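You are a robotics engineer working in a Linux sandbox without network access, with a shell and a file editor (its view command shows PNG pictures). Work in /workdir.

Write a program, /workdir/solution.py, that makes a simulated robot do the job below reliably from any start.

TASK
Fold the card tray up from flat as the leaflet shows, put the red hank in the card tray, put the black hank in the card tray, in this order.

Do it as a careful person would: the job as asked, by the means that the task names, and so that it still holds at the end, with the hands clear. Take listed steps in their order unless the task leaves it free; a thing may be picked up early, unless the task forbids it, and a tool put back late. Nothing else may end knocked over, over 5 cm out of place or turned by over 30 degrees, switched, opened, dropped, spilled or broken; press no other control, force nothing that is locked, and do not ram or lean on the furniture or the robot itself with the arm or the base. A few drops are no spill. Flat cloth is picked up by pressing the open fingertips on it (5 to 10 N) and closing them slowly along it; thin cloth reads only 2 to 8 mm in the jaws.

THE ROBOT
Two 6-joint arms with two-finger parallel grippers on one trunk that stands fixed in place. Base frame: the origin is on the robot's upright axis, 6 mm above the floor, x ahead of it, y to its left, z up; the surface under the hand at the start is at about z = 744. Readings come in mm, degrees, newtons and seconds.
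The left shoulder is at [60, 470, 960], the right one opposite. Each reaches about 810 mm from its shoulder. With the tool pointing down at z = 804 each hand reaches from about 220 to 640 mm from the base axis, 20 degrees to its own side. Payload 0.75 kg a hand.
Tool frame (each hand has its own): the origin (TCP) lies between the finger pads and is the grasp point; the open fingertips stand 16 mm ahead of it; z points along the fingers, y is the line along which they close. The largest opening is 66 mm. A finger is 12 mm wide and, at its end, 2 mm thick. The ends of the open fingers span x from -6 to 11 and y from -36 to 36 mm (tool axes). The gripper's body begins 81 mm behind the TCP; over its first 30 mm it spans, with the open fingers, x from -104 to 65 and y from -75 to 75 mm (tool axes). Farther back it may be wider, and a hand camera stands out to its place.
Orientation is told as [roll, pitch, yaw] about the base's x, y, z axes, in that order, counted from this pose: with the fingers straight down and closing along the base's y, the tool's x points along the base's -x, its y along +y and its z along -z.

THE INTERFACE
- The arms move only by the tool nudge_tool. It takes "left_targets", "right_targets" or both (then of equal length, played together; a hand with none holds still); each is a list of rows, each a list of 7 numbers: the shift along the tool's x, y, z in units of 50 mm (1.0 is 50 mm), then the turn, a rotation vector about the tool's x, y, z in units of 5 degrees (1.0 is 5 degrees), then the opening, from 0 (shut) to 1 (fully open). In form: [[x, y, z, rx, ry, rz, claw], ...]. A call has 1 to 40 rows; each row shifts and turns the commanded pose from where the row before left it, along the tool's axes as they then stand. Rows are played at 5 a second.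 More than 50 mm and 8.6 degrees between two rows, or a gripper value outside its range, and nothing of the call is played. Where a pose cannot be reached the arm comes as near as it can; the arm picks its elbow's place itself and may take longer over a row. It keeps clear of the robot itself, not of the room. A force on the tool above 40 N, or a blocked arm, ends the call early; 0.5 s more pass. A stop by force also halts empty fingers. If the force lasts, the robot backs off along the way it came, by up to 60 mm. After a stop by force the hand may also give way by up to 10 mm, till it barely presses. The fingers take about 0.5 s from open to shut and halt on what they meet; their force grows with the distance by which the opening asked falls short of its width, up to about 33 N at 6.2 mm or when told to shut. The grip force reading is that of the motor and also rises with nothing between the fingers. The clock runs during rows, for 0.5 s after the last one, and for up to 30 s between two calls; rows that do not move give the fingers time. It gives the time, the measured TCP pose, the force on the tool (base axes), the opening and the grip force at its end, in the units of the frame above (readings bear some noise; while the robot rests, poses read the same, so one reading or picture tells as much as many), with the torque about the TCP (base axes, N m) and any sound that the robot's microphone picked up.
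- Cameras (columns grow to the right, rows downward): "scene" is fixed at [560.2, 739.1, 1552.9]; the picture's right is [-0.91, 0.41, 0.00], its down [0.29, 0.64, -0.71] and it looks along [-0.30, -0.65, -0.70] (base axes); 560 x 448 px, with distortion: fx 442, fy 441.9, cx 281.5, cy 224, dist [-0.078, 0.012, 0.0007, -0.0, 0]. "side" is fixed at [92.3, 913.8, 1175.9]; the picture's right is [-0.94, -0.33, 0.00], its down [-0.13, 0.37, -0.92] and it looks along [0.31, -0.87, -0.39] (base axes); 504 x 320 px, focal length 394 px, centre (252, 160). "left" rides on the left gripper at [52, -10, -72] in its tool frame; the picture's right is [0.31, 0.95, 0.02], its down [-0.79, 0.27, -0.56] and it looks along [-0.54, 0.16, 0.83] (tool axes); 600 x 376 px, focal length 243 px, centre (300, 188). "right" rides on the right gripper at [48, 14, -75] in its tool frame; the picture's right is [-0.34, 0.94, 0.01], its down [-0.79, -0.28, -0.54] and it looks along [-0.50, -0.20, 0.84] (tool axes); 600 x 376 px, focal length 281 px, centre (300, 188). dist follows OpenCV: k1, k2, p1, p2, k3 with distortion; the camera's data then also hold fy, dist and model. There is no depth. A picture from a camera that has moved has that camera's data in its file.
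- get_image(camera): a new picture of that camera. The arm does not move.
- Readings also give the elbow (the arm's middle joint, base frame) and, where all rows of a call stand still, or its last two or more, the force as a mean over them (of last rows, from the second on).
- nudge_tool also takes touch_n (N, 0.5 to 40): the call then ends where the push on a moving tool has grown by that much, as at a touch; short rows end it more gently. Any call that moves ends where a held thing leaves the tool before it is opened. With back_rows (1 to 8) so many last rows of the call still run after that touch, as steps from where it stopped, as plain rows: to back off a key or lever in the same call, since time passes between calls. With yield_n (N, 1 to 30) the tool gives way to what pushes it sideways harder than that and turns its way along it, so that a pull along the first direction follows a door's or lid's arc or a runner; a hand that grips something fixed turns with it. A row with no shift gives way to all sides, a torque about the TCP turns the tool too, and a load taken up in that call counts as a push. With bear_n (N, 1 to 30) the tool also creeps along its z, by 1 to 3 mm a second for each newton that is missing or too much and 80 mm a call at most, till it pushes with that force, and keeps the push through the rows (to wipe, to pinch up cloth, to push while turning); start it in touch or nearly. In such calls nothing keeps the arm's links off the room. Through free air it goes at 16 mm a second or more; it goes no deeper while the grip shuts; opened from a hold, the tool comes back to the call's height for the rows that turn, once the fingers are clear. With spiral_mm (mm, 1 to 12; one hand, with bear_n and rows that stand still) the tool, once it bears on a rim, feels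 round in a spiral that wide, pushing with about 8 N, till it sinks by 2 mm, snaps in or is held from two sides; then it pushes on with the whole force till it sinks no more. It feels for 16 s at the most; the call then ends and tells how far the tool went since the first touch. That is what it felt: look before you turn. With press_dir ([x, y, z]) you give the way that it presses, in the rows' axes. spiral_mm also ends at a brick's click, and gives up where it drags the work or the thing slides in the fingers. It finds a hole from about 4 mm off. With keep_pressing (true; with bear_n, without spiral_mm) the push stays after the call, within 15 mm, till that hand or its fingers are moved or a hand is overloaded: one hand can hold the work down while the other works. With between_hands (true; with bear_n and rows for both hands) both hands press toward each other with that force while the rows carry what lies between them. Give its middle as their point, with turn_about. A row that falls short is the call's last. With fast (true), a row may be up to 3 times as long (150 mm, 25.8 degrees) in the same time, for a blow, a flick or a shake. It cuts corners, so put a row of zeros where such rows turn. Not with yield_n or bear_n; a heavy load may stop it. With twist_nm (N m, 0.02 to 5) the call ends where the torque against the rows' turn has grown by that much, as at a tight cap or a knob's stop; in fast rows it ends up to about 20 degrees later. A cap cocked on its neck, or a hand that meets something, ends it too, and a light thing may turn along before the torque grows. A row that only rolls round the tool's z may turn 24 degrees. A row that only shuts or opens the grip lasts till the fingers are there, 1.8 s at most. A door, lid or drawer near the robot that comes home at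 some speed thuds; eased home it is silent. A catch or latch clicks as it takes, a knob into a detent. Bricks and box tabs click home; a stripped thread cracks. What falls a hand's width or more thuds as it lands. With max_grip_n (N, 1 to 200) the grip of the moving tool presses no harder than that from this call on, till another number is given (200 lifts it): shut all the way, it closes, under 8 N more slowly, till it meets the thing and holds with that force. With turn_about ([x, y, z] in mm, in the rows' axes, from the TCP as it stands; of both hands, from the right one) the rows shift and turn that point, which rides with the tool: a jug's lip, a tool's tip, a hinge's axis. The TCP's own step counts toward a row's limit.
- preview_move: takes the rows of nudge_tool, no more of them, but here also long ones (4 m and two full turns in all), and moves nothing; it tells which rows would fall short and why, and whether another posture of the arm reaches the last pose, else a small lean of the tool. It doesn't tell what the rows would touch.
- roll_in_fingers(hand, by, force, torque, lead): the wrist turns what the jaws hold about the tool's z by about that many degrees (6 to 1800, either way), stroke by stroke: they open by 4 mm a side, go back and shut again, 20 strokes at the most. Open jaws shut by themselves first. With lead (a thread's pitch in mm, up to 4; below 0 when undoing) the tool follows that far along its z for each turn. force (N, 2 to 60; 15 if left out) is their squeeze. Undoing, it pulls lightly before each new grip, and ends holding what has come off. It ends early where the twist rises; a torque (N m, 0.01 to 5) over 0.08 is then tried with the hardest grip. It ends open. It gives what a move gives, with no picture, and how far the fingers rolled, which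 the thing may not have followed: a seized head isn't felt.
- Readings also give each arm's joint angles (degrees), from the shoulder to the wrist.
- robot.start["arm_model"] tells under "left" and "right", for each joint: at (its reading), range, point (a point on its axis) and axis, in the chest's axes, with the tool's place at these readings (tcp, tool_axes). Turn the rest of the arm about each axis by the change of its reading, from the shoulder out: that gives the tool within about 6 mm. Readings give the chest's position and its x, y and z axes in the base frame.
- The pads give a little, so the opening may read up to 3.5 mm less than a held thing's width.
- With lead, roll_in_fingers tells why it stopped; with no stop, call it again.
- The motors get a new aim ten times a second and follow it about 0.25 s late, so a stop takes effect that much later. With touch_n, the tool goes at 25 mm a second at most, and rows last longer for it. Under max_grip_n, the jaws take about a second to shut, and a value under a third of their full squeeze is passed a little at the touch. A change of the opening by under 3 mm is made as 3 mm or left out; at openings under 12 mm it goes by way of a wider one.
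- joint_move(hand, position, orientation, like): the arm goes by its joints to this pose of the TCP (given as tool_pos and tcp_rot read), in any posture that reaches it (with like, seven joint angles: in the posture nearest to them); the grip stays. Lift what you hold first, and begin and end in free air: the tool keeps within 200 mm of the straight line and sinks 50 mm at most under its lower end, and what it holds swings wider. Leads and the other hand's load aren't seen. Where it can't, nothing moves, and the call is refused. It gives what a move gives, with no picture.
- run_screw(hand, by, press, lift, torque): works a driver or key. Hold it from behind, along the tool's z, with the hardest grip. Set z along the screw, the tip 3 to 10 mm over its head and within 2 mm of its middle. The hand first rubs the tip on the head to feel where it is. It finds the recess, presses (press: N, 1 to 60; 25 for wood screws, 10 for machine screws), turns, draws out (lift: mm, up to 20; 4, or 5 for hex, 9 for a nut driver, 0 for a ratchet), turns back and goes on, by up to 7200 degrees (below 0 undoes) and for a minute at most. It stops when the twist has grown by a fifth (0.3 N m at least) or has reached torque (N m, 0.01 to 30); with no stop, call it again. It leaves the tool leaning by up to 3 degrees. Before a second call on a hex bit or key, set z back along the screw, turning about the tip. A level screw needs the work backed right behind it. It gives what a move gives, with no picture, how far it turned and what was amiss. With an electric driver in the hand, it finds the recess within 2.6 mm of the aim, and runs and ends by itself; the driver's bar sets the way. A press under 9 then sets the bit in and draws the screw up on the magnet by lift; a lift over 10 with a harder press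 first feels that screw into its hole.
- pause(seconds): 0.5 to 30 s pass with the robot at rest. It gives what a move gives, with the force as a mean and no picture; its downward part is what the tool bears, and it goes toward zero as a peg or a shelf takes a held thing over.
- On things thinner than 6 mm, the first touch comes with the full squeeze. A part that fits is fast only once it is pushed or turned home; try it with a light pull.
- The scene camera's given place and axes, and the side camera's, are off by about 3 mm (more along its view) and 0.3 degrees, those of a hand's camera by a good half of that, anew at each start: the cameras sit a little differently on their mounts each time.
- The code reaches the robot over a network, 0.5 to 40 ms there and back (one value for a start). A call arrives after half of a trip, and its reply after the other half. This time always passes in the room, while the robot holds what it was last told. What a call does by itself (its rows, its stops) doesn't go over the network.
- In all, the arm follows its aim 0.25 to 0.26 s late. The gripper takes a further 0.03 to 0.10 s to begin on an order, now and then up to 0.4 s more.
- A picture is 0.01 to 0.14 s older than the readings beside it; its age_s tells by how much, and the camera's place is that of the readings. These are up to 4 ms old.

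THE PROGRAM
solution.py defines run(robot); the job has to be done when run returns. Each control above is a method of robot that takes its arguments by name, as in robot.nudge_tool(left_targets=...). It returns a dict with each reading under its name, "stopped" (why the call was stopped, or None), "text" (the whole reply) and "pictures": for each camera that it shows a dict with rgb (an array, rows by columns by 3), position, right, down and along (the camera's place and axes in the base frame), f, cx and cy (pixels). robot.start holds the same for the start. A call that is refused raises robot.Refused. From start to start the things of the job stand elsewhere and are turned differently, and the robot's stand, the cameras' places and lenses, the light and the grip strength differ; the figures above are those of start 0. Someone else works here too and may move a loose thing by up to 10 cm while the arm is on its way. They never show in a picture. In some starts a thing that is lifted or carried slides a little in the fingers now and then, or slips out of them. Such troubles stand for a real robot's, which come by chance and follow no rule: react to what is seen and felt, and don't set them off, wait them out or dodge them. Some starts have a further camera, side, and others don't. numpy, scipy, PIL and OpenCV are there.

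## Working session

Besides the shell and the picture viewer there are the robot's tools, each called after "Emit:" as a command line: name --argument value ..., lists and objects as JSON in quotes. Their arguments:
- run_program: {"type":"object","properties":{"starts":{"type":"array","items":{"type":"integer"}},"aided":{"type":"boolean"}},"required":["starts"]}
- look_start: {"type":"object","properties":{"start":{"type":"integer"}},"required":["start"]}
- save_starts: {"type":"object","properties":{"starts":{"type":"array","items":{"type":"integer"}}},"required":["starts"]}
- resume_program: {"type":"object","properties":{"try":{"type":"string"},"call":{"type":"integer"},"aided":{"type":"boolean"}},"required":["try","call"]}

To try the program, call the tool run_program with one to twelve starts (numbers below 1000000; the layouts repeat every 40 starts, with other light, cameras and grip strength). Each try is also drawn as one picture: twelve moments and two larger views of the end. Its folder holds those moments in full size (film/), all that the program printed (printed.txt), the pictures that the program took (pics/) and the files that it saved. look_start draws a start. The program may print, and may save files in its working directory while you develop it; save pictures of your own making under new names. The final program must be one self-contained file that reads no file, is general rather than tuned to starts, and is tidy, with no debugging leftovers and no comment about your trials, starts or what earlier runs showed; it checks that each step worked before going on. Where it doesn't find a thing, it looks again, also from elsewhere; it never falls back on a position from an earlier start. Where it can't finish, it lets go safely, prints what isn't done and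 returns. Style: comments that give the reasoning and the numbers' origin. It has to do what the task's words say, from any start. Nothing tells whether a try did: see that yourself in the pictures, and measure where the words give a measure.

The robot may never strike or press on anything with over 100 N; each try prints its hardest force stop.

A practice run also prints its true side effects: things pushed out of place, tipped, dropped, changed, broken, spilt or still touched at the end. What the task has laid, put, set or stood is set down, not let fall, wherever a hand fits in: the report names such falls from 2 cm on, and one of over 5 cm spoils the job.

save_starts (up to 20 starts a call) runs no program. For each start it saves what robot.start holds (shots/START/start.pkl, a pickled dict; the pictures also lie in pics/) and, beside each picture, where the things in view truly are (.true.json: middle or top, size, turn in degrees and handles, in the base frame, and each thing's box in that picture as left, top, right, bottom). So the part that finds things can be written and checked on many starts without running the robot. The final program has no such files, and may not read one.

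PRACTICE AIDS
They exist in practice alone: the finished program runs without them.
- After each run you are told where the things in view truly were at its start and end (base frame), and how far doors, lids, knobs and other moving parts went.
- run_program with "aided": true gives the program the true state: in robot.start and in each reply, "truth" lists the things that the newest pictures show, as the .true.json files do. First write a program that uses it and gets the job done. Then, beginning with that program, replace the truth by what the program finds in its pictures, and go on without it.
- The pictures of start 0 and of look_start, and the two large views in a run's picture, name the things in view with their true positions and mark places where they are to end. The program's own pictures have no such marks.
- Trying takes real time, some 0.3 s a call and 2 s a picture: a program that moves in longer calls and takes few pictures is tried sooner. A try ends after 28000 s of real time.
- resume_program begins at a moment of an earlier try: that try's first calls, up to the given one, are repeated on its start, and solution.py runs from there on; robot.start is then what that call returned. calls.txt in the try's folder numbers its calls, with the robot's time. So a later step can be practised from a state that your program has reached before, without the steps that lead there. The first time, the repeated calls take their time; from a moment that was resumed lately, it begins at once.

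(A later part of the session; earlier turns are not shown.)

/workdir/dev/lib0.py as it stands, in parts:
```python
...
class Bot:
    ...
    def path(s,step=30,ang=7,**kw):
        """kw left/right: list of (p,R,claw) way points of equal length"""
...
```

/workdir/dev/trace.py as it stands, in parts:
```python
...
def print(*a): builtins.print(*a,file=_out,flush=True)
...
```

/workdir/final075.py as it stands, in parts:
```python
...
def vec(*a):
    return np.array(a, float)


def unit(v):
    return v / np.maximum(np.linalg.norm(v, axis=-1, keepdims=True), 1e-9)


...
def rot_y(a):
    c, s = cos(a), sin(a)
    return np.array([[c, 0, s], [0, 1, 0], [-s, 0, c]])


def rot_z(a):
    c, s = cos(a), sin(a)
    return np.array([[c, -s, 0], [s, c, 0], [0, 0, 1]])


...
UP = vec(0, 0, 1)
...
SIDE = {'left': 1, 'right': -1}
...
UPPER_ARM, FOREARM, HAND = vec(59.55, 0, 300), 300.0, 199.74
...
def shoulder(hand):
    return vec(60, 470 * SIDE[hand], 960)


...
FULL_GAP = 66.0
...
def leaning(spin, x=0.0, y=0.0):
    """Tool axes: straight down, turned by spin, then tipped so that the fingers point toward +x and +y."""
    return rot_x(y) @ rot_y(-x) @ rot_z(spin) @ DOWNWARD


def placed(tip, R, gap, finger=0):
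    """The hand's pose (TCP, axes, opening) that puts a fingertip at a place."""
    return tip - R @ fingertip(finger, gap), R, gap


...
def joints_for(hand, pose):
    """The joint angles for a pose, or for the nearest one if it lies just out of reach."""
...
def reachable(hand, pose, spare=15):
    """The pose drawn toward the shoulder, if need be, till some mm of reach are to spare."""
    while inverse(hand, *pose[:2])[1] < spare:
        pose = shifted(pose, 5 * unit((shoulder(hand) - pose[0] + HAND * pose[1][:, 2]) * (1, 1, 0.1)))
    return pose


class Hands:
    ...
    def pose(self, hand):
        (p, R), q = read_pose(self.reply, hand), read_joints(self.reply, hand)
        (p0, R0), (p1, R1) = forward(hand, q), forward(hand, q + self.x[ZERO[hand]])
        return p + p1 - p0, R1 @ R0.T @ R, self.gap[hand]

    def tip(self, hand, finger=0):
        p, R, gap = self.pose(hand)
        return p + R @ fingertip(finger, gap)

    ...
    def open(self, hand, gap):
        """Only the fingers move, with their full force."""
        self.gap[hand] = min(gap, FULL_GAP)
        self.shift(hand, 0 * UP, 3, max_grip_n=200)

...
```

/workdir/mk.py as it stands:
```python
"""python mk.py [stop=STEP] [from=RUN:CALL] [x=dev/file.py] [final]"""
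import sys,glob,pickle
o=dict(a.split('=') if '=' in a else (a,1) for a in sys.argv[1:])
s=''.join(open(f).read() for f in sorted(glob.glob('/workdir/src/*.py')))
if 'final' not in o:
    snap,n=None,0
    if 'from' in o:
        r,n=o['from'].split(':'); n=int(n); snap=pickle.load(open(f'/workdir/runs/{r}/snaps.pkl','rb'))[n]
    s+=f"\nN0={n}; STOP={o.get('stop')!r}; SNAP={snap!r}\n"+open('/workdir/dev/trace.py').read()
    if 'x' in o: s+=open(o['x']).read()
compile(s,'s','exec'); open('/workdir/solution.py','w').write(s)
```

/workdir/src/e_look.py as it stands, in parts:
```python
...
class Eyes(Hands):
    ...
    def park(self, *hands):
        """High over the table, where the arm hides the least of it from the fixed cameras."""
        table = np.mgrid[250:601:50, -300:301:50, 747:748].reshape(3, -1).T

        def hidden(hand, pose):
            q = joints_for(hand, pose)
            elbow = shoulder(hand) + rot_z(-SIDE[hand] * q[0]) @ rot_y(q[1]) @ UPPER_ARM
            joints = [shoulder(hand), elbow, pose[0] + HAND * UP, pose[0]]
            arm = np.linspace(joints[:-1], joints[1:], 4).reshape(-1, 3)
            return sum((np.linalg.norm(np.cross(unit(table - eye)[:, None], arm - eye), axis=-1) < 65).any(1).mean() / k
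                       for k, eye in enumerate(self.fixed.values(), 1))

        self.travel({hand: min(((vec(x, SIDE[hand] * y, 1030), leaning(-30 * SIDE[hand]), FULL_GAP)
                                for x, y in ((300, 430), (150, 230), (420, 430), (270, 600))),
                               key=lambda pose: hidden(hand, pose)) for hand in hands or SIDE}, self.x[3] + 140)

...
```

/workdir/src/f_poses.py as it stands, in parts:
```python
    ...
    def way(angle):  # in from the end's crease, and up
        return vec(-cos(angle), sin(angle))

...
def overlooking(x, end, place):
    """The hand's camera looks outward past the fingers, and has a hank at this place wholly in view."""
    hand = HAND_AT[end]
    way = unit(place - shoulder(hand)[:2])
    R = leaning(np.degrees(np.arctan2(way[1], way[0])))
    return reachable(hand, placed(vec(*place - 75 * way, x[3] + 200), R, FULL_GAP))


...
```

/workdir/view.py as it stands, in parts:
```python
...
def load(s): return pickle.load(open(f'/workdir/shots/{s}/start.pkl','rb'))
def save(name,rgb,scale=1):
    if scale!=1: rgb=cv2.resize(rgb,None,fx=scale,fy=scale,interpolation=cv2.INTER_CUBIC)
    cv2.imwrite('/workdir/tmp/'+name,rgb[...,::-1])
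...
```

```bash
cd /workdir && for s in 245 248 254 266; do echo == $s; tail -130 runs/075_start$s/calls.txt | awk '{printf "%s:%s%s ", $1,$2,($4=="get_image"?"i":($4=="pause"?"p":""))}'; echo; done
```

```text
== 245
438:707.9 439:709.8 440:711.3 441:712.4 442:713.6 443:714.7 444:715.9 445:717.6 446:719.1 447:721.2 448:722.7 449:724.0 450:726.1 451:728.9 452:730.4 453:733.9 454:733.9i 455:734.0i 456:734.0i 457:734.0i 458:739.9 459:739.9i 460:739.9i 461:739.9i 462:739.9i 463:741.4 464:744.7 465:746.2 466:751.0 467:753.7 468:756.4 469:756.4i 470:756.4i 471:756.5i 472:756.6i 473:756.6i 474:756.6i 475:756.6i 476:760.5 477:764.3 478:764.3i 479:766.1 480:767.2 481:769.2 482:770.6 483:777.7 484:777.7i 485:777.7i 486:777.8i 487:778.8 488:782.5 489:784.2 490:785.6 491:786.7 492:788.6 493:790.3 494:793.0 495:793.0i 496:793.1i 497:793.1i 498:793.2i 499:793.2i 500:793.3i 501:793.3i 502:796.2 503:798.9 504:798.9i 505:798.9i 506:799.0i 507:799.1i 508:799.1i 509:799.1i 510:799.2i 511:802.4 512:810.1 513:810.2i 514:811.9 515:813.1 516:815.0 517:816.5 518:818.0 519:818.8 520:821.5 521:823.2 522:829.9 523:832.9 524:832.9i 525:832.9i 526:832.9i 527:833.0i 528:833.1i 529:833.1i 530:834.9 531:837.6 532:837.6i 533:837.7i 534:837.7i 535:837.8i 536:837.8i 537:837.9i 538:837.9i 539:841.0 540:847.7 541:847.7i 542:849.5 543:850.6 544:852.9 545:854.2 546:862.7 547:865.0 548:865.0i 549:865.1i 550:865.1i 551:865.9 552:867.3 553:870.6 554:871.9 555:873.2 556:875.1 557:876.7 558:881.8 559:884.7 560:884.7i 561:884.8i 562:884.8i 563:884.9i 564:884.9i 565:884.9i 566:885.0i 567:887.8 
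== 248
437:689.9 438:690.6 439:691.7 440:692.8 441:694.0 442:695.1 443:696.8 444:698.3 445:700.4 446:702.9 447:704.4 448:705.7 449:708.0 450:711.0 451:712.5 452:715.7 453:715.7i 454:715.8i 455:715.8i 456:715.8i 457:722.3 458:722.3i 459:722.4i 460:722.4i 461:722.4i 462:723.9 463:727.2 464:728.7 465:733.8 466:736.6 467:739.3 468:739.3i 469:739.3i 470:739.3i 471:739.4i 472:739.5i 473:739.5i 474:739.5i 475:743.3 476:747.2 477:747.2i 478:749.0 479:750.1 480:751.9 481:753.4 482:755.0 483:756.7 484:760.0 485:760.7 486:763.6 487:766.8 488:766.8i 489:766.8i 490:766.8i 491:766.9i 492:767.0i 493:767.0i 494:768.9 495:773.9 496:773.9i 497:773.9i 498:773.9i 499:774.0i 500:774.0i 501:774.1i 502:774.1i 503:777.4 504:781.1 505:781.1i 506:783.0 507:784.1 508:786.1 509:787.4 510:795.6 511:795.6i 512:795.6i 513:795.6i 514:797.8 515:797.8i 516:797.8i 517:797.8i 518:798.6 519:802.6 520:804.0 521:805.6 522:806.9 523:808.6 524:812.7 525:816.5 526:816.5i 527:816.5i 528:816.5i 529:816.6i 530:816.6i 531:816.6i 532:816.7i 533:818.5 534:821.6 535:821.6i 536:821.7i 537:821.7i 538:821.8i 539:821.8i 540:821.8i 541:821.9i 542:824.5 543:828.2 544:828.2i 545:830.1 546:831.2 547:833.3 548:834.6 549:841.5 550:841.5i 551:841.6i 552:841.6i 553:842.6 554:846.3 555:847.6 556:849.5 557:851.2 558:854.0 559:854.0i 560:854.0i 561:854.0i 562:854.1i 563:854.1i 564:854.2i 565:854.2i 566:858.0 
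== 254
463:731.5 464:733.9 465:736.4 466:738.5 467:740.4 468:741.3 469:742.3 470:743.2 471:744.6 472:746.9 473:749.7 474:751.2 475:752.5 476:755.1 477:757.8 478:759.3 479:762.5 480:762.5i 481:762.5i 482:762.5i 483:762.6i 484:768.6 485:768.6i 486:768.7i 487:768.7i 488:768.8i 489:770.2 490:773.6 491:775.1 492:779.8 493:782.6 494:785.3 495:785.3i 496:785.4i 497:785.4i 498:785.5i 499:785.5i 500:785.6i 501:785.6i 502:788.6 503:790.4 504:790.4i 505:792.3 506:793.7 507:795.8 508:797.1 509:801.2 510:801.2i 511:801.3i 512:801.3i 513:802.3 514:806.4 515:807.4 516:808.7 517:810.0 518:811.9 519:816.1 520:819.8 521:819.8i 522:819.9i 523:819.9i 524:820.0i 525:820.0i 526:820.1i 527:820.1i 528:822.0 529:826.1 530:826.1i 531:826.1i 532:826.2i 533:826.3i 534:826.3i 535:826.4i 536:826.4i 537:829.4 538:835.1 539:835.2i 540:836.9 541:838.3 542:840.2 543:841.8 544:843.3 545:844.0 546:847.1 547:849.1 548:855.2 549:858.5 550:858.5i 551:858.5i 552:858.5i 553:858.6i 554:858.7i 555:858.7i 556:860.5 557:863.3 558:863.3i 559:863.3i 560:863.4i 561:863.5i 562:863.5i 563:863.6i 564:863.6i 565:866.6 566:873.3 567:873.4i 568:875.1 569:876.5 570:878.6 571:879.9 572:888.5 573:891.0 574:891.0i 575:891.1i 576:891.1i 577:891.9 578:895.9 579:897.2 580:898.4 581:900.6 582:902.6 583:904.4 584:907.1 585:907.1i 586:907.1i 587:907.2i 588:907.3i 589:907.3i 590:907.4i 591:907.4i 592:911.3 
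== 266
476:759.2 477:761.9 478:764.5 479:766.4 480:768.5 481:770.0 482:771.4 483:773.0 484:774.3 485:775.6 486:777.8 487:779.3 488:780.4 489:782.7 490:785.4 491:786.9 492:790.1 493:790.1i 494:790.1i 495:790.1i 496:790.2i 497:796.1 498:796.1i 499:796.1i 500:796.1i 501:796.2i 502:797.6 503:801.0 504:802.5 505:807.2 506:809.9 507:812.6 508:812.7i 509:812.7i 510:812.7i 511:812.8i 512:812.9i 513:812.9i 514:812.9i 515:816.5 516:822.3 517:822.3i 518:824.0 519:825.2 520:827.3 521:828.8 522:830.3 523:832.0 524:836.8 525:837.5 526:840.2 527:843.7 528:843.7i 529:843.8i 530:843.8i 531:843.8i 532:844.0i 533:844.0i 534:845.8 535:848.6 536:848.6i 537:848.6i 538:848.6i 539:848.7i 540:848.8i 541:848.8i 542:848.8i 543:851.9 544:856.6 545:856.6i 546:858.4 547:859.5 548:861.8 549:863.1 550:871.2 551:871.2i 552:871.2i 553:871.3i 554:872.2 555:875.6 556:876.8 557:877.9 558:879.2 559:881.1 560:886.0 561:889.8 562:889.8i 563:889.8i 564:889.8i 565:889.9i 566:889.9i 567:890.0i 568:890.0i 569:891.9 570:896.2 571:896.2i 572:896.2i 573:896.2i 574:896.3i 575:896.4i 576:896.4i 577:896.4i 578:899.3 579:907.0 580:907.0i 581:908.8 582:909.9 583:912.0 584:913.3 585:921.8 586:925.9 587:925.9i 588:926.0i 589:926.0i 590:927.0 591:930.5 592:931.5 593:932.7 594:934.0 595:935.9 596:937.7 597:940.4 598:940.4i 599:940.4i 600:940.5i 601:940.5i 602:940.6i 603:940.6i 604:940.6i 605:944.3 
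```

```bash
cd /workdir && cat > vpick.py <<'E'
import sys,glob,os
from PIL import Image,ImageDraw
def pics(run):
    ps=sorted(p for p in glob.glob(f'runs/{run}/pics/*.png') if not os.path.basename(p).startswith('000'))
    calls=[int(l.split()[0]) for l in open(f'runs/{run}/calls.txt') if 'get_image' in l]
    print(run,len(ps),len(calls))
    return dict(zip(calls,ps))
rows=[a.split(':') for a in sys.argv[1:]]
n=max(len(r[1].split(',')) for r in rows)
W=Image.new('RGB',(420*n,290*len(rows)))
for j,(run,cs) in enumerate(rows):
    P=pics(run)
    for i,c in enumerate(cs.split(',')):
        im=Image.open(P[int(c)]).convert('RGB'); im.thumbnail((420,290)); ImageDraw.Draw(im).text((3,3),run[-3:]+' '+c+' '+os.path.basename(P[int(c)]),fill='yellow'); W.paste(im,(420*i,290*j))
W.save('v.png')
E
python vpick.py 075_start245:504,513,532,541 075_start248:468,477,496,505 075_start254:530,539,558,567 075_start266:508,517,536,545
```

```text
075_start245 222 222
075_start248 225 225
075_start254 226 226
075_start266 236 236
```

View /workdir/v.png

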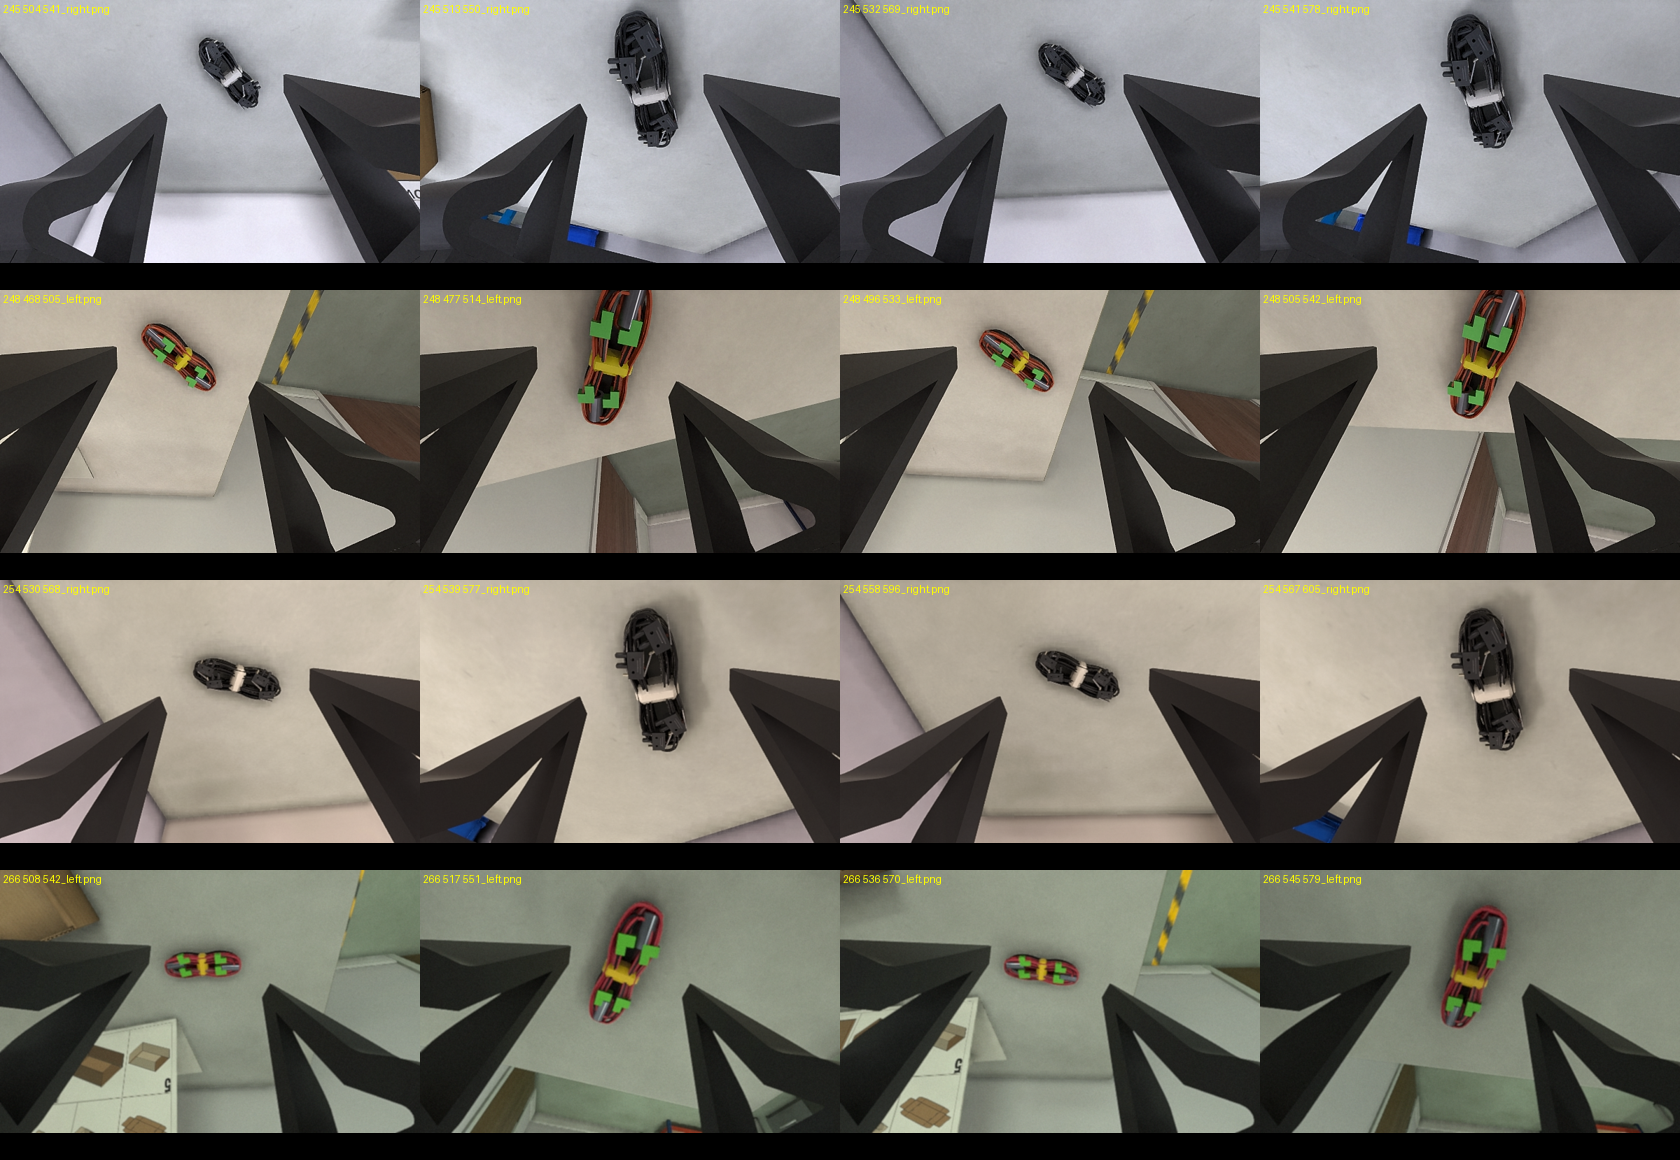

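```bash
cd /workdir && grep -l "hank is not between the fingers" runs/*/out.txt | tr '\n' ' '; echo; grep -l "other arm" runs/*/out.txt | tr '\n' ' '; echo; for f in runs/07[124]_start*/out.txt; do echo -n "$(echo $f | cut -c6-18): "; grep -A4 "== pick" $f | grep " shift " | awk '{printf "%s | ", $0}' | cut -c1-200; echo; done; diff <(sed -n '/def pick/,/def lay/p' final061.py) <(sed -n '/def pick/,/def lay/p' final075.py); diff <(sed -n '/def open/,/def bear/p' final061.py) <(sed -n '/def open/,/def bear/p' final075.py) | head -40
cat > solution.py <<'E'
def run(robot):
    print(robot.start['text'])
    r=robot.pause(seconds=1.5); print([r[k] for k in ('left_finger_gap','right_finger_gap','left_tool_pos','right_tool_pos')])
E
```

```text
runs/057_start124/out.txt runs/057_start148/out.txt runs/070_start143/out.txt runs/071_start113/out.txt runs/071_start203/out.txt runs/072_start43/out.txt 
runs/030_start0/out.txt runs/042_start0/out.txt 
071_start104/:  740 l shift [-63 330 6] f[-2 1 6] g49.2  |  749 l shift [37 -2 17] f[-0 1 2] g59.2  |  775 r shift [139 -376 1] f[-2 0 4] g49.0  |  785 r shift [-36 2 13] f[-3 -3 7] g58.4  | 

071_start113/:  497 l shift [-122 289 23] f[1 -1 -0] g0.0  |  498 l shift [-122 289 23] f[1 0 0] g65.7  |  525 l shift [-123 227 5] f[-0 -0 10] g43.1  |  526 l shift [-123 227 6] f[-0 1 1] g43.1  |  561 r shift [31 

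071_start117/:  584 l shift [-41 337 4] f[1 -1 6] g46.0  |  593 l shift [39 -2 13] f[-0 -1 2] g55.9  |  633 r shift [57 -285 5] f[-0 0 3] g46.0  |  642 r shift [-35 1 15] f[-2 -3 0] g55.9  | 

071_start123/:  534 l shift [-19 351 4] f[1 0 6] g42.5  |  543 l shift [38 -3 16] f[2 -2 0] g52.6  |  583 r shift [-0 -392 3] f[-1 -1 2] g42.5  |  592 r shift [-36 2 11] f[-0 0 4] g51.8  | 

071_start126/:  556 l shift [-35 311 4] f[-3 3 6] g43.5  |  565 l shift [32 1 14] f[1 -1 -0] g53.4  |  591 r shift [-0 -416 5] f[1 -1 5] g43.5  |  601 r shift [-31 2 16] f[-2 -2 0] g53.2  | 

071_start203/:  576 l shift [-17 364 23] f[-1 -0 1] g0.0  |  577 l shift [-17 364 23] f[-0 -1 -0] g65.5  |  604 l shift [10 314 6] f[-0 0 0] g42.6  |  613 l shift [38 -4 14] f[-0 1 -0] g52.4  |  653 r shift [14 -390

071_start86/o:  512 l shift [-58 321 6] f[-1 2 0] g43.4  |  522 l shift [33 -1 18] f[-0 1 2] g53.4  |  548 r shift [71 -395 4] f[-1 -1 2] g43.6  |  556 r shift [-33 0 15] f[0 -1 -1] g53.2  | 

071_start89/o:  495 l shift [199 257 4] f[1 -1 9] g47.0  |  496 l shift [201 255 11] f[-6 2 -0] g47.0  |  530 r shift [-32 -405 5] f[-0 -1 2] g46.4  |  539 r shift [-34 1 14] f[1 1 2] g56.3  | 

071_start95/o:  520 l shift [52 364 5] f[1 1 5] g42.6  |  528 l shift [37 -1 14] f[-0 -0 1] g52.6  |  554 r shift [13 -383 5] f[0 0 3] g42.8  |  562 r shift [-35 1 14] f[-6 -5 1] g52.5  | 

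071_start98/o:  547 l shift [54 335 4] f[0 -0 5] g45.8  |  556 l shift [38 3 22] f[2 -7 -0] g55.6  |  582 r shift [88 -345 4] f[-0 0 10] g45.5  |  583 r shift [88 -344 5] f[-3 0 -1] g45.5  | 

072_start104/: 
072_start108/:  531 l shift [-12 371 7] f[1 2 8] g43.7  |  540 l shift [39 -0 12] f[1 -1 6] g53.6  |  566 r shift [170 -305 5] f[-0 -0 5] g43.7  |  575 r shift [-34 0 16] f[1 1 1] g53.6  | 

072_start117/:  538 l shift [-65 327 5] f[-1 1 8] g46.0  |  547 l shift [39 -1 13] f[3 -4 -1] g55.9  |  590 r shift [34 -195 4] f[1 0 4] g46.0  |  599 r shift [-34 4 22] f[-4 -5 1] g55.9  | 

072_start123/:  544 l shift [-7 360 5] f[-1 0 2] g42.5  |  553 l shift [36 -2 16] f[1 -2 -1] g52.6  |  593 r shift [6 -382 5] f[1 -2 1] g42.5  |  602 r shift [-31 4 24] f[-2 -2 1] g52.2  | 

072_start43/o:  592 l shift [-14 366 12] f[1 0 -1] g0.0  |  593 l shift [-15 367 12] f[-2 1 -1] g65.8  |  620 l shift [27 309 5] f[-1 1 2] g42.4  |  629 l shift [35 -1 10] f[3 -3 -1] g52.5  |  669 r shift [14 -390 4

072_start77/o:  548 l shift [-41 333 5] f[1 0 9] g46.0  |  549 l shift [-43 333 6] f[-4 1 -0] g46.0  |  598 r shift [56 -270 5] f[0 0 8] g46.0  |  607 r shift [-38 1 11] f[-4 -4 4] g55.7  | 

072_start92/o:  533 l shift [171 212 5] f[-2 0 4] g43.6  |  542 l shift [34 1 17] f[-3 2 0] g53.5  |  571 r shift [72 -415 5] f[1 -0 8] g43.3  |  580 r shift [-34 -2 19] f[-2 -0 1] g53.2  | 

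072_start98/o:  541 l shift [59 336 4] f[0 0 4] g45.8  |  550 l shift [38 -0 17] f[-1 3 0] g55.6  |  576 r shift [75 -345 4] f[1 -1 11] g45.5  |  577 r shift [76 -346 7] f[-2 -1 0] g45.5  |  605 r shift [78 -345 4] 

074_start104/:  493 l shift [-81 325 5] f[-1 2 2] g49.2  |  503 l shift [37 -3 14] f[-0 0 2] g59.2  |  529 r shift [147 -374 3] f[1 -0 6] g49.0  |  536 r shift [-40 3 14] f[2 1 0] g58.8  | 

074_start113/:  526 l shift [-145 291 7] f[-0 -1 3] g43.1  |  536 l shift [37 -2 12] f[0 -0 4] g53.0  |  562 r shift [16 -428 3] f[-2 -0 2] g43.1  |  571 r shift [-36 3 14] f[-1 -1 -0] g53.0  | 

074_start144/:  523 l shift [-106 321 5] f[-0 1 4] g49.2  |  533 l shift [39 -3 14] f[-1 1 6] g58.8  |  559 r shift [180 -358 4] f[-6 1 5] g48.8  |  568 r shift [-40 -0 14] f[1 0 4] g58.4 |393,-14 y7 | 

074_start64/o:  521 l shift [-81 334 4] f[-1 1 2] g49.0  |  531 l shift [34 2 17] f[-1 2 -0] g59.1  |  557 r shift [162 -362 1] f[-6 -0 2] g49.0  |  566 r shift [-38 4 13] f[2 2 4] g58.5  | 

074_start92/o:  557 l shift [184 184 4] f[-2 0 6] g43.6  |  566 l shift [32 1 12] f[2 -0 2] g53.4  |  595 r shift [71 -436 4] f[-0 -0 1] g43.3  |  604 r shift [-30 1 25] f[-4 -4 -0] g53.3  | 

34c34,35
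<             stopped = self.reply['stopped']
---
>             short = re.search(r'row \d+.*?short by ([\d.]+) mm', self.reply['text'])  # such a row is the call's last
>             stopped = self.reply['stopped'] or (short and short.group())
42c43
<             if any(float(mm) > 8 for mm in re.findall(r'short by ([\d.]+) mm', self.reply['text'])):
---
>             if short and float(short.group(1)) > 8:
48c49
<     def move(self, paths, step=20.0, firm=False, carrying=False, **options):
---
>     def move(self, paths, step=20.0, firm=False, carrying=False, goes=8, **options):
76,80c77,86
<         if stopped and 'held thing' in stopped:
<             if carrying:
<                 raise Failed('it slipped out of the fingers')
<             # The robot also stops when card that merely lay between the fingers leaves them.
<             self.move({hand: chain[played + 1:] or chain[-1:] for hand, chain in chains.items()}, step, **options)
---
>         slipped, short = ('held thing' in stopped, 'short by' in stopped) if stopped else (False, False)
>         if slipped and carrying:
>             raise Failed('it slipped out of the fingers')
>         # The robot also stops when card that merely lay between the fingers leaves them, and where a row falls
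>         # a little short. The rest of the way is then still to be gone.
>         if slipped or (short and any(chain[played + 1:] for chain in chains.values())):
>             if goes == 1:
>                 raise Failed('an arm keeps stopping')
>             remaining = {hand: chain[played + 1:] or chain[-1:] for hand, chain in chains.items()}
>             self.move(remaining, step, carrying=carrying, goes=goes - 1, **options)
95a102,108
> 
>     def release(self, hand, gap):
>         """Open the fingers, but first set down what they have lifted: its fall would jolt the other hand."""
>         for _ in range(3):
>             if self.force(hand)[2] < -5:
>                 self.shift(hand, -3 * UP, 3)
>         self.open(hand, gap)
```

Emit:
resume_program --try "075_start245" --call 517

```text
start 245: the program ran to its end; ended at 819 s after 1 calls; force stops 0; side effects: none; picture: runs/076_start245/film.png
truly, at the start (base frame, mm): card tray middle [386.0, 10.0, 756.0], turned -111.0 degrees; red hank middle [472.0, 378.0, 767.0], turned 43.0 degrees; card tray inside top [389.0, 9.0, 757.0], turned -111.0 degrees; black hank middle [569.0, -275.0, 767.0], turned -133.0 degrees; card tray right wall top middle [325.0, -153.0, 756.0], turned to 0.0 degrees (shut 90.0, open 0.0); card tray right inner wall middle [313.0, -184.0, 756.0], turned to 0.0 degrees (shut 90.0, open 0.0); card tray right outer wall middle [336.0, -122.0, 756.0], turned to 0.0 degrees (shut 90.0, open 0.0); card tray right front ear middle [244.0, -86.0, 756.0], turned to 0.0 degrees (shut 90.0, open 0.0); card tray right back ear middle [429.0, -156.0, 756.0], turned to 0.0 degrees (shut 90.0, open 0.0); card tray front wall middle [292.0, 45.0, 756.0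], turned to 0.0 degrees (shut 90.0, open 0.0); card tray left front ear middle [343.0, 175.0, 756.0], turned to 0.0 degrees (shut 90.0, open 0.0); card tray left outer wall middle [435.0, 142.0, 756.0], turned to 0.0 degrees (shut 90.0, open 0.0); card tray back wall middle [479.0, -25.0, 756.0], turned to 0.0 degrees (shut 90.0, open 0.0); card tray left wall top middle [447.0, 173.0, 756.0], turned to 0.0 degrees (shut 90.0, open 0.0); card tray left inner wall middle [458.0, 203.0, 756.0], turned to 0.0 degrees (shut 90.0, open 0.0); card tray left back ear middle [527.0, 106.0, 756.0], turned to 0.0 degrees (shut 90.0, open 0.0)
truly, at the end (base frame, mm): card tray middle [374.0, 28.0, 756.0], turned -90.0 degrees; red hank middle [403.0, 34.0, 770.0], turned -89.0 degrees; card tray inside top [378.0, 28.0, 757.0], turned -90.0 degrees; black hank middle [571.0, -345.0, 767.0], turned -131.0 degrees; card tray right back ear middle [412.0, -81.0, 784.0], turned to 89.6 degrees (shut 90.0, open 0.0); card tray right outer wall middle [373.0, -84.0, 786.0], turned to 89.6 degrees (shut 90.0, open 0.0); card tray right wall top middle [373.0, -80.0, 815.0], turned to 83.3 degrees (shut 90.0, open 0.0); card tray right inner wall middle [373.0, -77.0, 787.0], turned to 95.9 degrees (shut 90.0, open 0.0); card tray right front ear middle [334.0, -80.0, 784.0], turned to 89.6 degrees (shut 90.0, open 0.0); card tray left front ear middle [336.0, 137.0, 784.0], turned to 89.6 degrees (shut 90.0, open 0.0); card tray left wall top middle [375.0, 136.0, 815.0], turned to 83.6 degrees (shut 90.0, open 0.0); card tray back wall middle [444.0, 27.0, 785.0], turned to 89.3 degrees (shut 90.0, open 0.0); card tray left outer wall middle [375.0, 140.0, 786.0], turned to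 89.6 degrees (shut 90.0, open 0.0); card tray left inner wall middle [375.0, 133.0, 787.0], turned to 95.7 degrees (shut 90.0, open 0.0); card tray front wall middle [303.0, 29.0, 785.0], turned to 89.3 degrees (shut 90.0, open 0.0); card tray left back ear middle [413.0, 136.0, 784.0], turned to 89.6 degrees (shut 90.0, open 0.0)
truly, parts that move: card tray right wall top turns from 90 (shut) to 0 (open) degrees: 0 at the start, 0 to 98.7 on the way, 83.3 at the end; card tray right inner wall turns from 90 (shut) to 0 (open) degrees: 0 at the start, 0 to 110.7 on the way, 95.9 at the end; card tray right outer wall turns from 90 (shut) to 0 (open) degrees: 0 at the start, -0.1 to 90.5 on the way, 89.6 at the end; card tray right front ear turns from 90 (shut) to 0 (open) degrees: 0 at the start, -27.1 to 141.5 on the way, 89.6 at the end; card tray right back ear turns from 90 (shut) to 0 (open) degrees: 0 at the start, -27.9 to 139 on the way, 89.6 at the end; card tray front wall turns from 90 (shut) to 0 (open) degrees: 0 at the start, 0 to 146 on the way, 89.3 at the end; card tray left front ear turns from 90 (shut) to 0 (open) degrees: 0 at the start, -27.1 to 141.7 on the way, 89.6 at the end; card tray left outer wall turns from 90 (shut) to 0 (open) degrees: 0 at the start, 0 to 90.4 on the way, 89.6 at the end
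time: 816.5
left_tool_pos: [152.7, 222.1, 1028.9]
left_tcp_rot: [-1.3, -2.8, -30.0]
left_wrist_force: [0.8, 0.0, -0.2]
left_mean force: [0.07, -0.29, 0.07]
left_wrist_torque: [0.0, -0.02, -0.02]
left_finger_gap: 65.8
left_grasp_force: 0.1
left_joint angles: [70.1, -19.4, 0.0, 116.1, -0.8, 80.5, 40.1]
left_elbow: [44.9, 511.0, 1262.8]
right_tool_pos: [562.9, -279.9, 797.2]
right_tcp_rot: [-0.7, 0.4, -135.9]
right_wrist_force: [-1.2, -0.1, 0.0]
right_mean force: [-0.67, -0.29, 0.39]
right_wrist_torque: [0.05, -0.09, 0.03]
right_finger_gap: 0.0
right_grasp_force: 25.9
right_joint angles: [20.4, 47.9, 0.0, 65.8, 0.9, 66.3, 155.9]
right_elbow: [306.0, -378.8, 1117.1]
right joints allow a turn about the tool's z of: [20.0, -330.0]
chest position: [-0.0, 0.0, 960.0]
chest axes: [[1.0, 0.0, 0.0], [0.0, 1.0, 0.0], [0.0, 0.0, 1.0]]
[65.8, 0.0, [152.7, 222.1, 1028.9], [562.9, -279.9, 797.2]]
```

```bash
cd /workdir && python mk.py final && python vpick.py 075_start266:151,152,153,154 075_start266:187,188,189,190 && grep -n "other arm" -B3 runs/042_start0/out.txt | head -12
```

```text
075_start266 236 236
075_start266 236 236
25-('pinch', 1.9) 55 [-74.2 -21.3  29.1] [-1. -1.  3.] F84 lf-8 rf-8 | 428,-7,746 y-5 t0
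26-dragged 56 [-73.4 -19.6  31.5] [ 4.  4. -2.] F84 lf-8 rf-8 | 387,0,747 y-1 t1
27-look 61 [385.73, 1.51, -0.58] [(147, np.float64(0.21)), (165, np.float64(0.26)), (86, np.float64(0.48)), (64, np.float64(0.37))] [27, 0, 1, 7] F84 lf-8 rf-8 | 387,0,746 y-1 t0
28:   >> 63 ['left hand out of reach, approached as far as the arm can: row 3 (row 3: the arm would meet the other arm; short by 10.0 mm and 0.0 degrees)']
```

View /workdir/v.png

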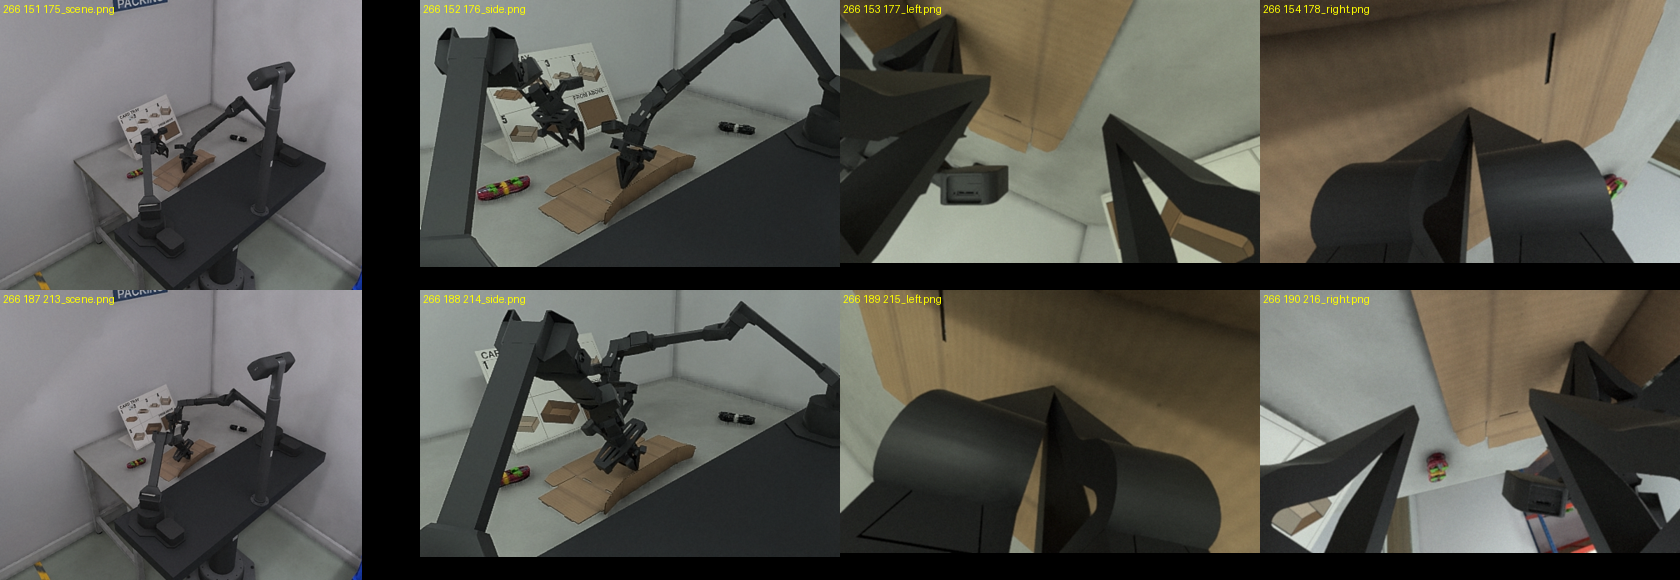

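```bash
cd /workdir && cat ed.py; ls src; python - <<'E'
import json,numpy as np,glob,re
import solution as S
from solution import *
res={}
for f in glob.glob('runs/*/pics/000_scene.json')+glob.glob('shots/*/pics/000_scene.json'):
    m=re.search(r'start(\d+)|shots/(\d+)',f); n=int(m.group(1) or m.group(2))
    if n in res: continue
    fx={'scene':np.array(json.load(open(f))['position'])}
    try: fx['side']=np.array(json.load(open(f.replace('scene','side')))['position'])
    except Exception: pass
    res[n]=fx
table = np.mgrid[250:601:50, -300:301:50, 747:748].reshape(3, -1).T
def hidden(hand,pose,eye):
    q = joints_for(hand, pose)
    elbow = shoulder(hand) + rot_z(-SIDE[hand] * q[0]) @ rot_y(q[1]) @ UPPER_ARM
    joints = [shoulder(hand), elbow, pose[0] + HAND * UP, pose[0]]
    arm = np.linspace(joints[:-1], joints[1:], 4).reshape(-1, 3)
    return (np.linalg.norm(np.cross(unit(table - eye)[:, None], arm - eye), axis=-1) < 65).any(1).mean()
opts=((300, 430), (150, 230), (420, 430), (270, 600),(280,480),(240,470))
print(opts)
for hand,ns in (('right',[6, 25, 98, 138, 158, 224, 247]),('left',[16, 22, 89, 147, 151, 232])):
    for n in ns:
        print(hand,n,[[round(hidden(hand,(vec(x, SIDE[hand] * y, 1030), leaning(-30 * SIDE[hand]), 66),eye),2).item() for x,y in opts] for eye in res[n].values()])
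print('without side:',[n for n in res if 'side' not in res[n]])
E
```

```text
def rep(f,a,b,n=1):
    p='/workdir/src/'+f if '/' not in f else '/workdir/'+f
    s=open(p).read(); assert s.count(a)>=1,(f,a); assert n==0 or s.count(a)==n,(f,a,s.count(a)); open(p,'w').write(s.replace(a,b))
def cut(f,a,b,new):
    p='/workdir/src/'+f if '/' not in f else '/workdir/'+f
    s=open(p).read(); i=s.index(a); j=s.index(b,i) if b else len(s); open(p,'w').write(s[:i]+new+s[j:])
a_base.py
b_model.py
c_vision.py
d_motion.py
e_look.py
f_poses.py
g_plan.py
h_fold.py
i_pack.py
((300, 430), (150, 230), (420, 430), (270, 600), (280, 480), (240, 470))
right 6 [[0.12, 0.33, 0.07, 0.01, 0.03, 0.04], [0.0, 0.0, 0.0, 0.0, 0.0, 0.0]]
right 25 [[0.26, 0.16, 0.22, 0.0, 0.12, 0.1], [0.0, 0.0, 0.0, 0.0, 0.0, 0.0]]
right 98 [[0.04, 0.48, 0.02, 0.0, 0.0, 0.0], [0.0, 0.0, 0.0, 0.0, 0.0, 0.0]]
right 138 [[0.26, 0.08, 0.25, 0.0, 0.12, 0.09], [0.0, 0.0, 0.0, 0.0, 0.0, 0.0]]
right 158 [[0.46, 0.06, 0.45, 0.0, 0.27, 0.21], [0.0, 0.0, 0.0, 0.0, 0.0, 0.0]]
right 224 [[0.0, 0.0, 0.0, 0.0, 0.0, 0.0], [0.05, 0.03, 0.07, 0.0, 0.0, 0.0]]
right 247 [[0.05, 0.27, 0.01, 0.0, 0.0, 0.0], [0.0, 0.0, 0.0, 0.0, 0.0, 0.0]]
left 16 [[0.06, 0.0, 0.65, 0.0, 0.02, 0.0], [0.0, 0.11, 0.0, 0.02, 0.01, 0.01]]
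left 22 [[0.2, 0.06, 0.18, 0.0, 0.04, 0.04], [0.05, 0.05, 0.05, 0.09, 0.05, 0.18]]
left 89 [[0.25, 0.27, 0.23, 0.05, 0.16, 0.13], [0.0, 0.0, 0.0, 0.0, 0.0, 0.0]]
left 147 [[0.0, 0.0, 0.18, 0.0, 0.0, 0.0], [0.49, 0.6, 0.65, 0.38, 0.44, 0.43]]
left 151 [[0.02, 0.0, 0.22, 0.0, 0.0, 0.0], [0.43, 0.53, 0.58, 0.3, 0.36, 0.38]]
left 232 [[0.11, 0.0, 0.7, 0.0, 0.03, 0.0], [0.09, 0.26, 0.06, 0.12, 0.12, 0.19]]
without side: []
```

```bash
cd /workdir && python - <<'E'
import sys; sys.path.insert(0,'/workdir'); from ed import *
rep('e_look.py','''        """High over the table, where the arm hides the least of it from the fixed cameras."""
''','''        """High over the table, where the arm hides the least of it from the fixed cameras.

        No hand goes farther out than its shoulder: a wall of the room may stand right beside the robot.
        """
''')
rep('e_look.py','(420, 430), (270, 600))','(420, 430), (240, 470))')
rep('f_poses.py','''    R = leaning(np.degrees(np.arctan2(way[1], way[0])))
    return reachable(hand, placed(vec(*place - 75 * way, x[3] + 200), R, FULL_GAP))''','''    R, tip = leaning(np.degrees(np.arctan2(way[1], way[0]))), vec(*place - 75 * way, x[3] + 200)
    tip[1] = np.clip(tip[1], shoulder('right')[1], shoulder('left')[1])  # off the room's walls
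    return reachable(hand, placed(tip, R, FULL_GAP))''')
import json,numpy as np
def ray(f,u,v,z):
    d=json.load(open(f)); p=np.array(d['position']); r=np.array(d['along'])+np.array(d['right'])*(u-d['cx'])/d['f']+np.array(d['down'])*(v-d['cy'])/d['f']
    return np.round(p+r*(z-p[2])/r[2])
print(ray('runs/075_start247/pics/000_side.json',383,75,833))
E
python mk.py stop=turn_ear
```

```text
[ 184. -609.  833.]
```

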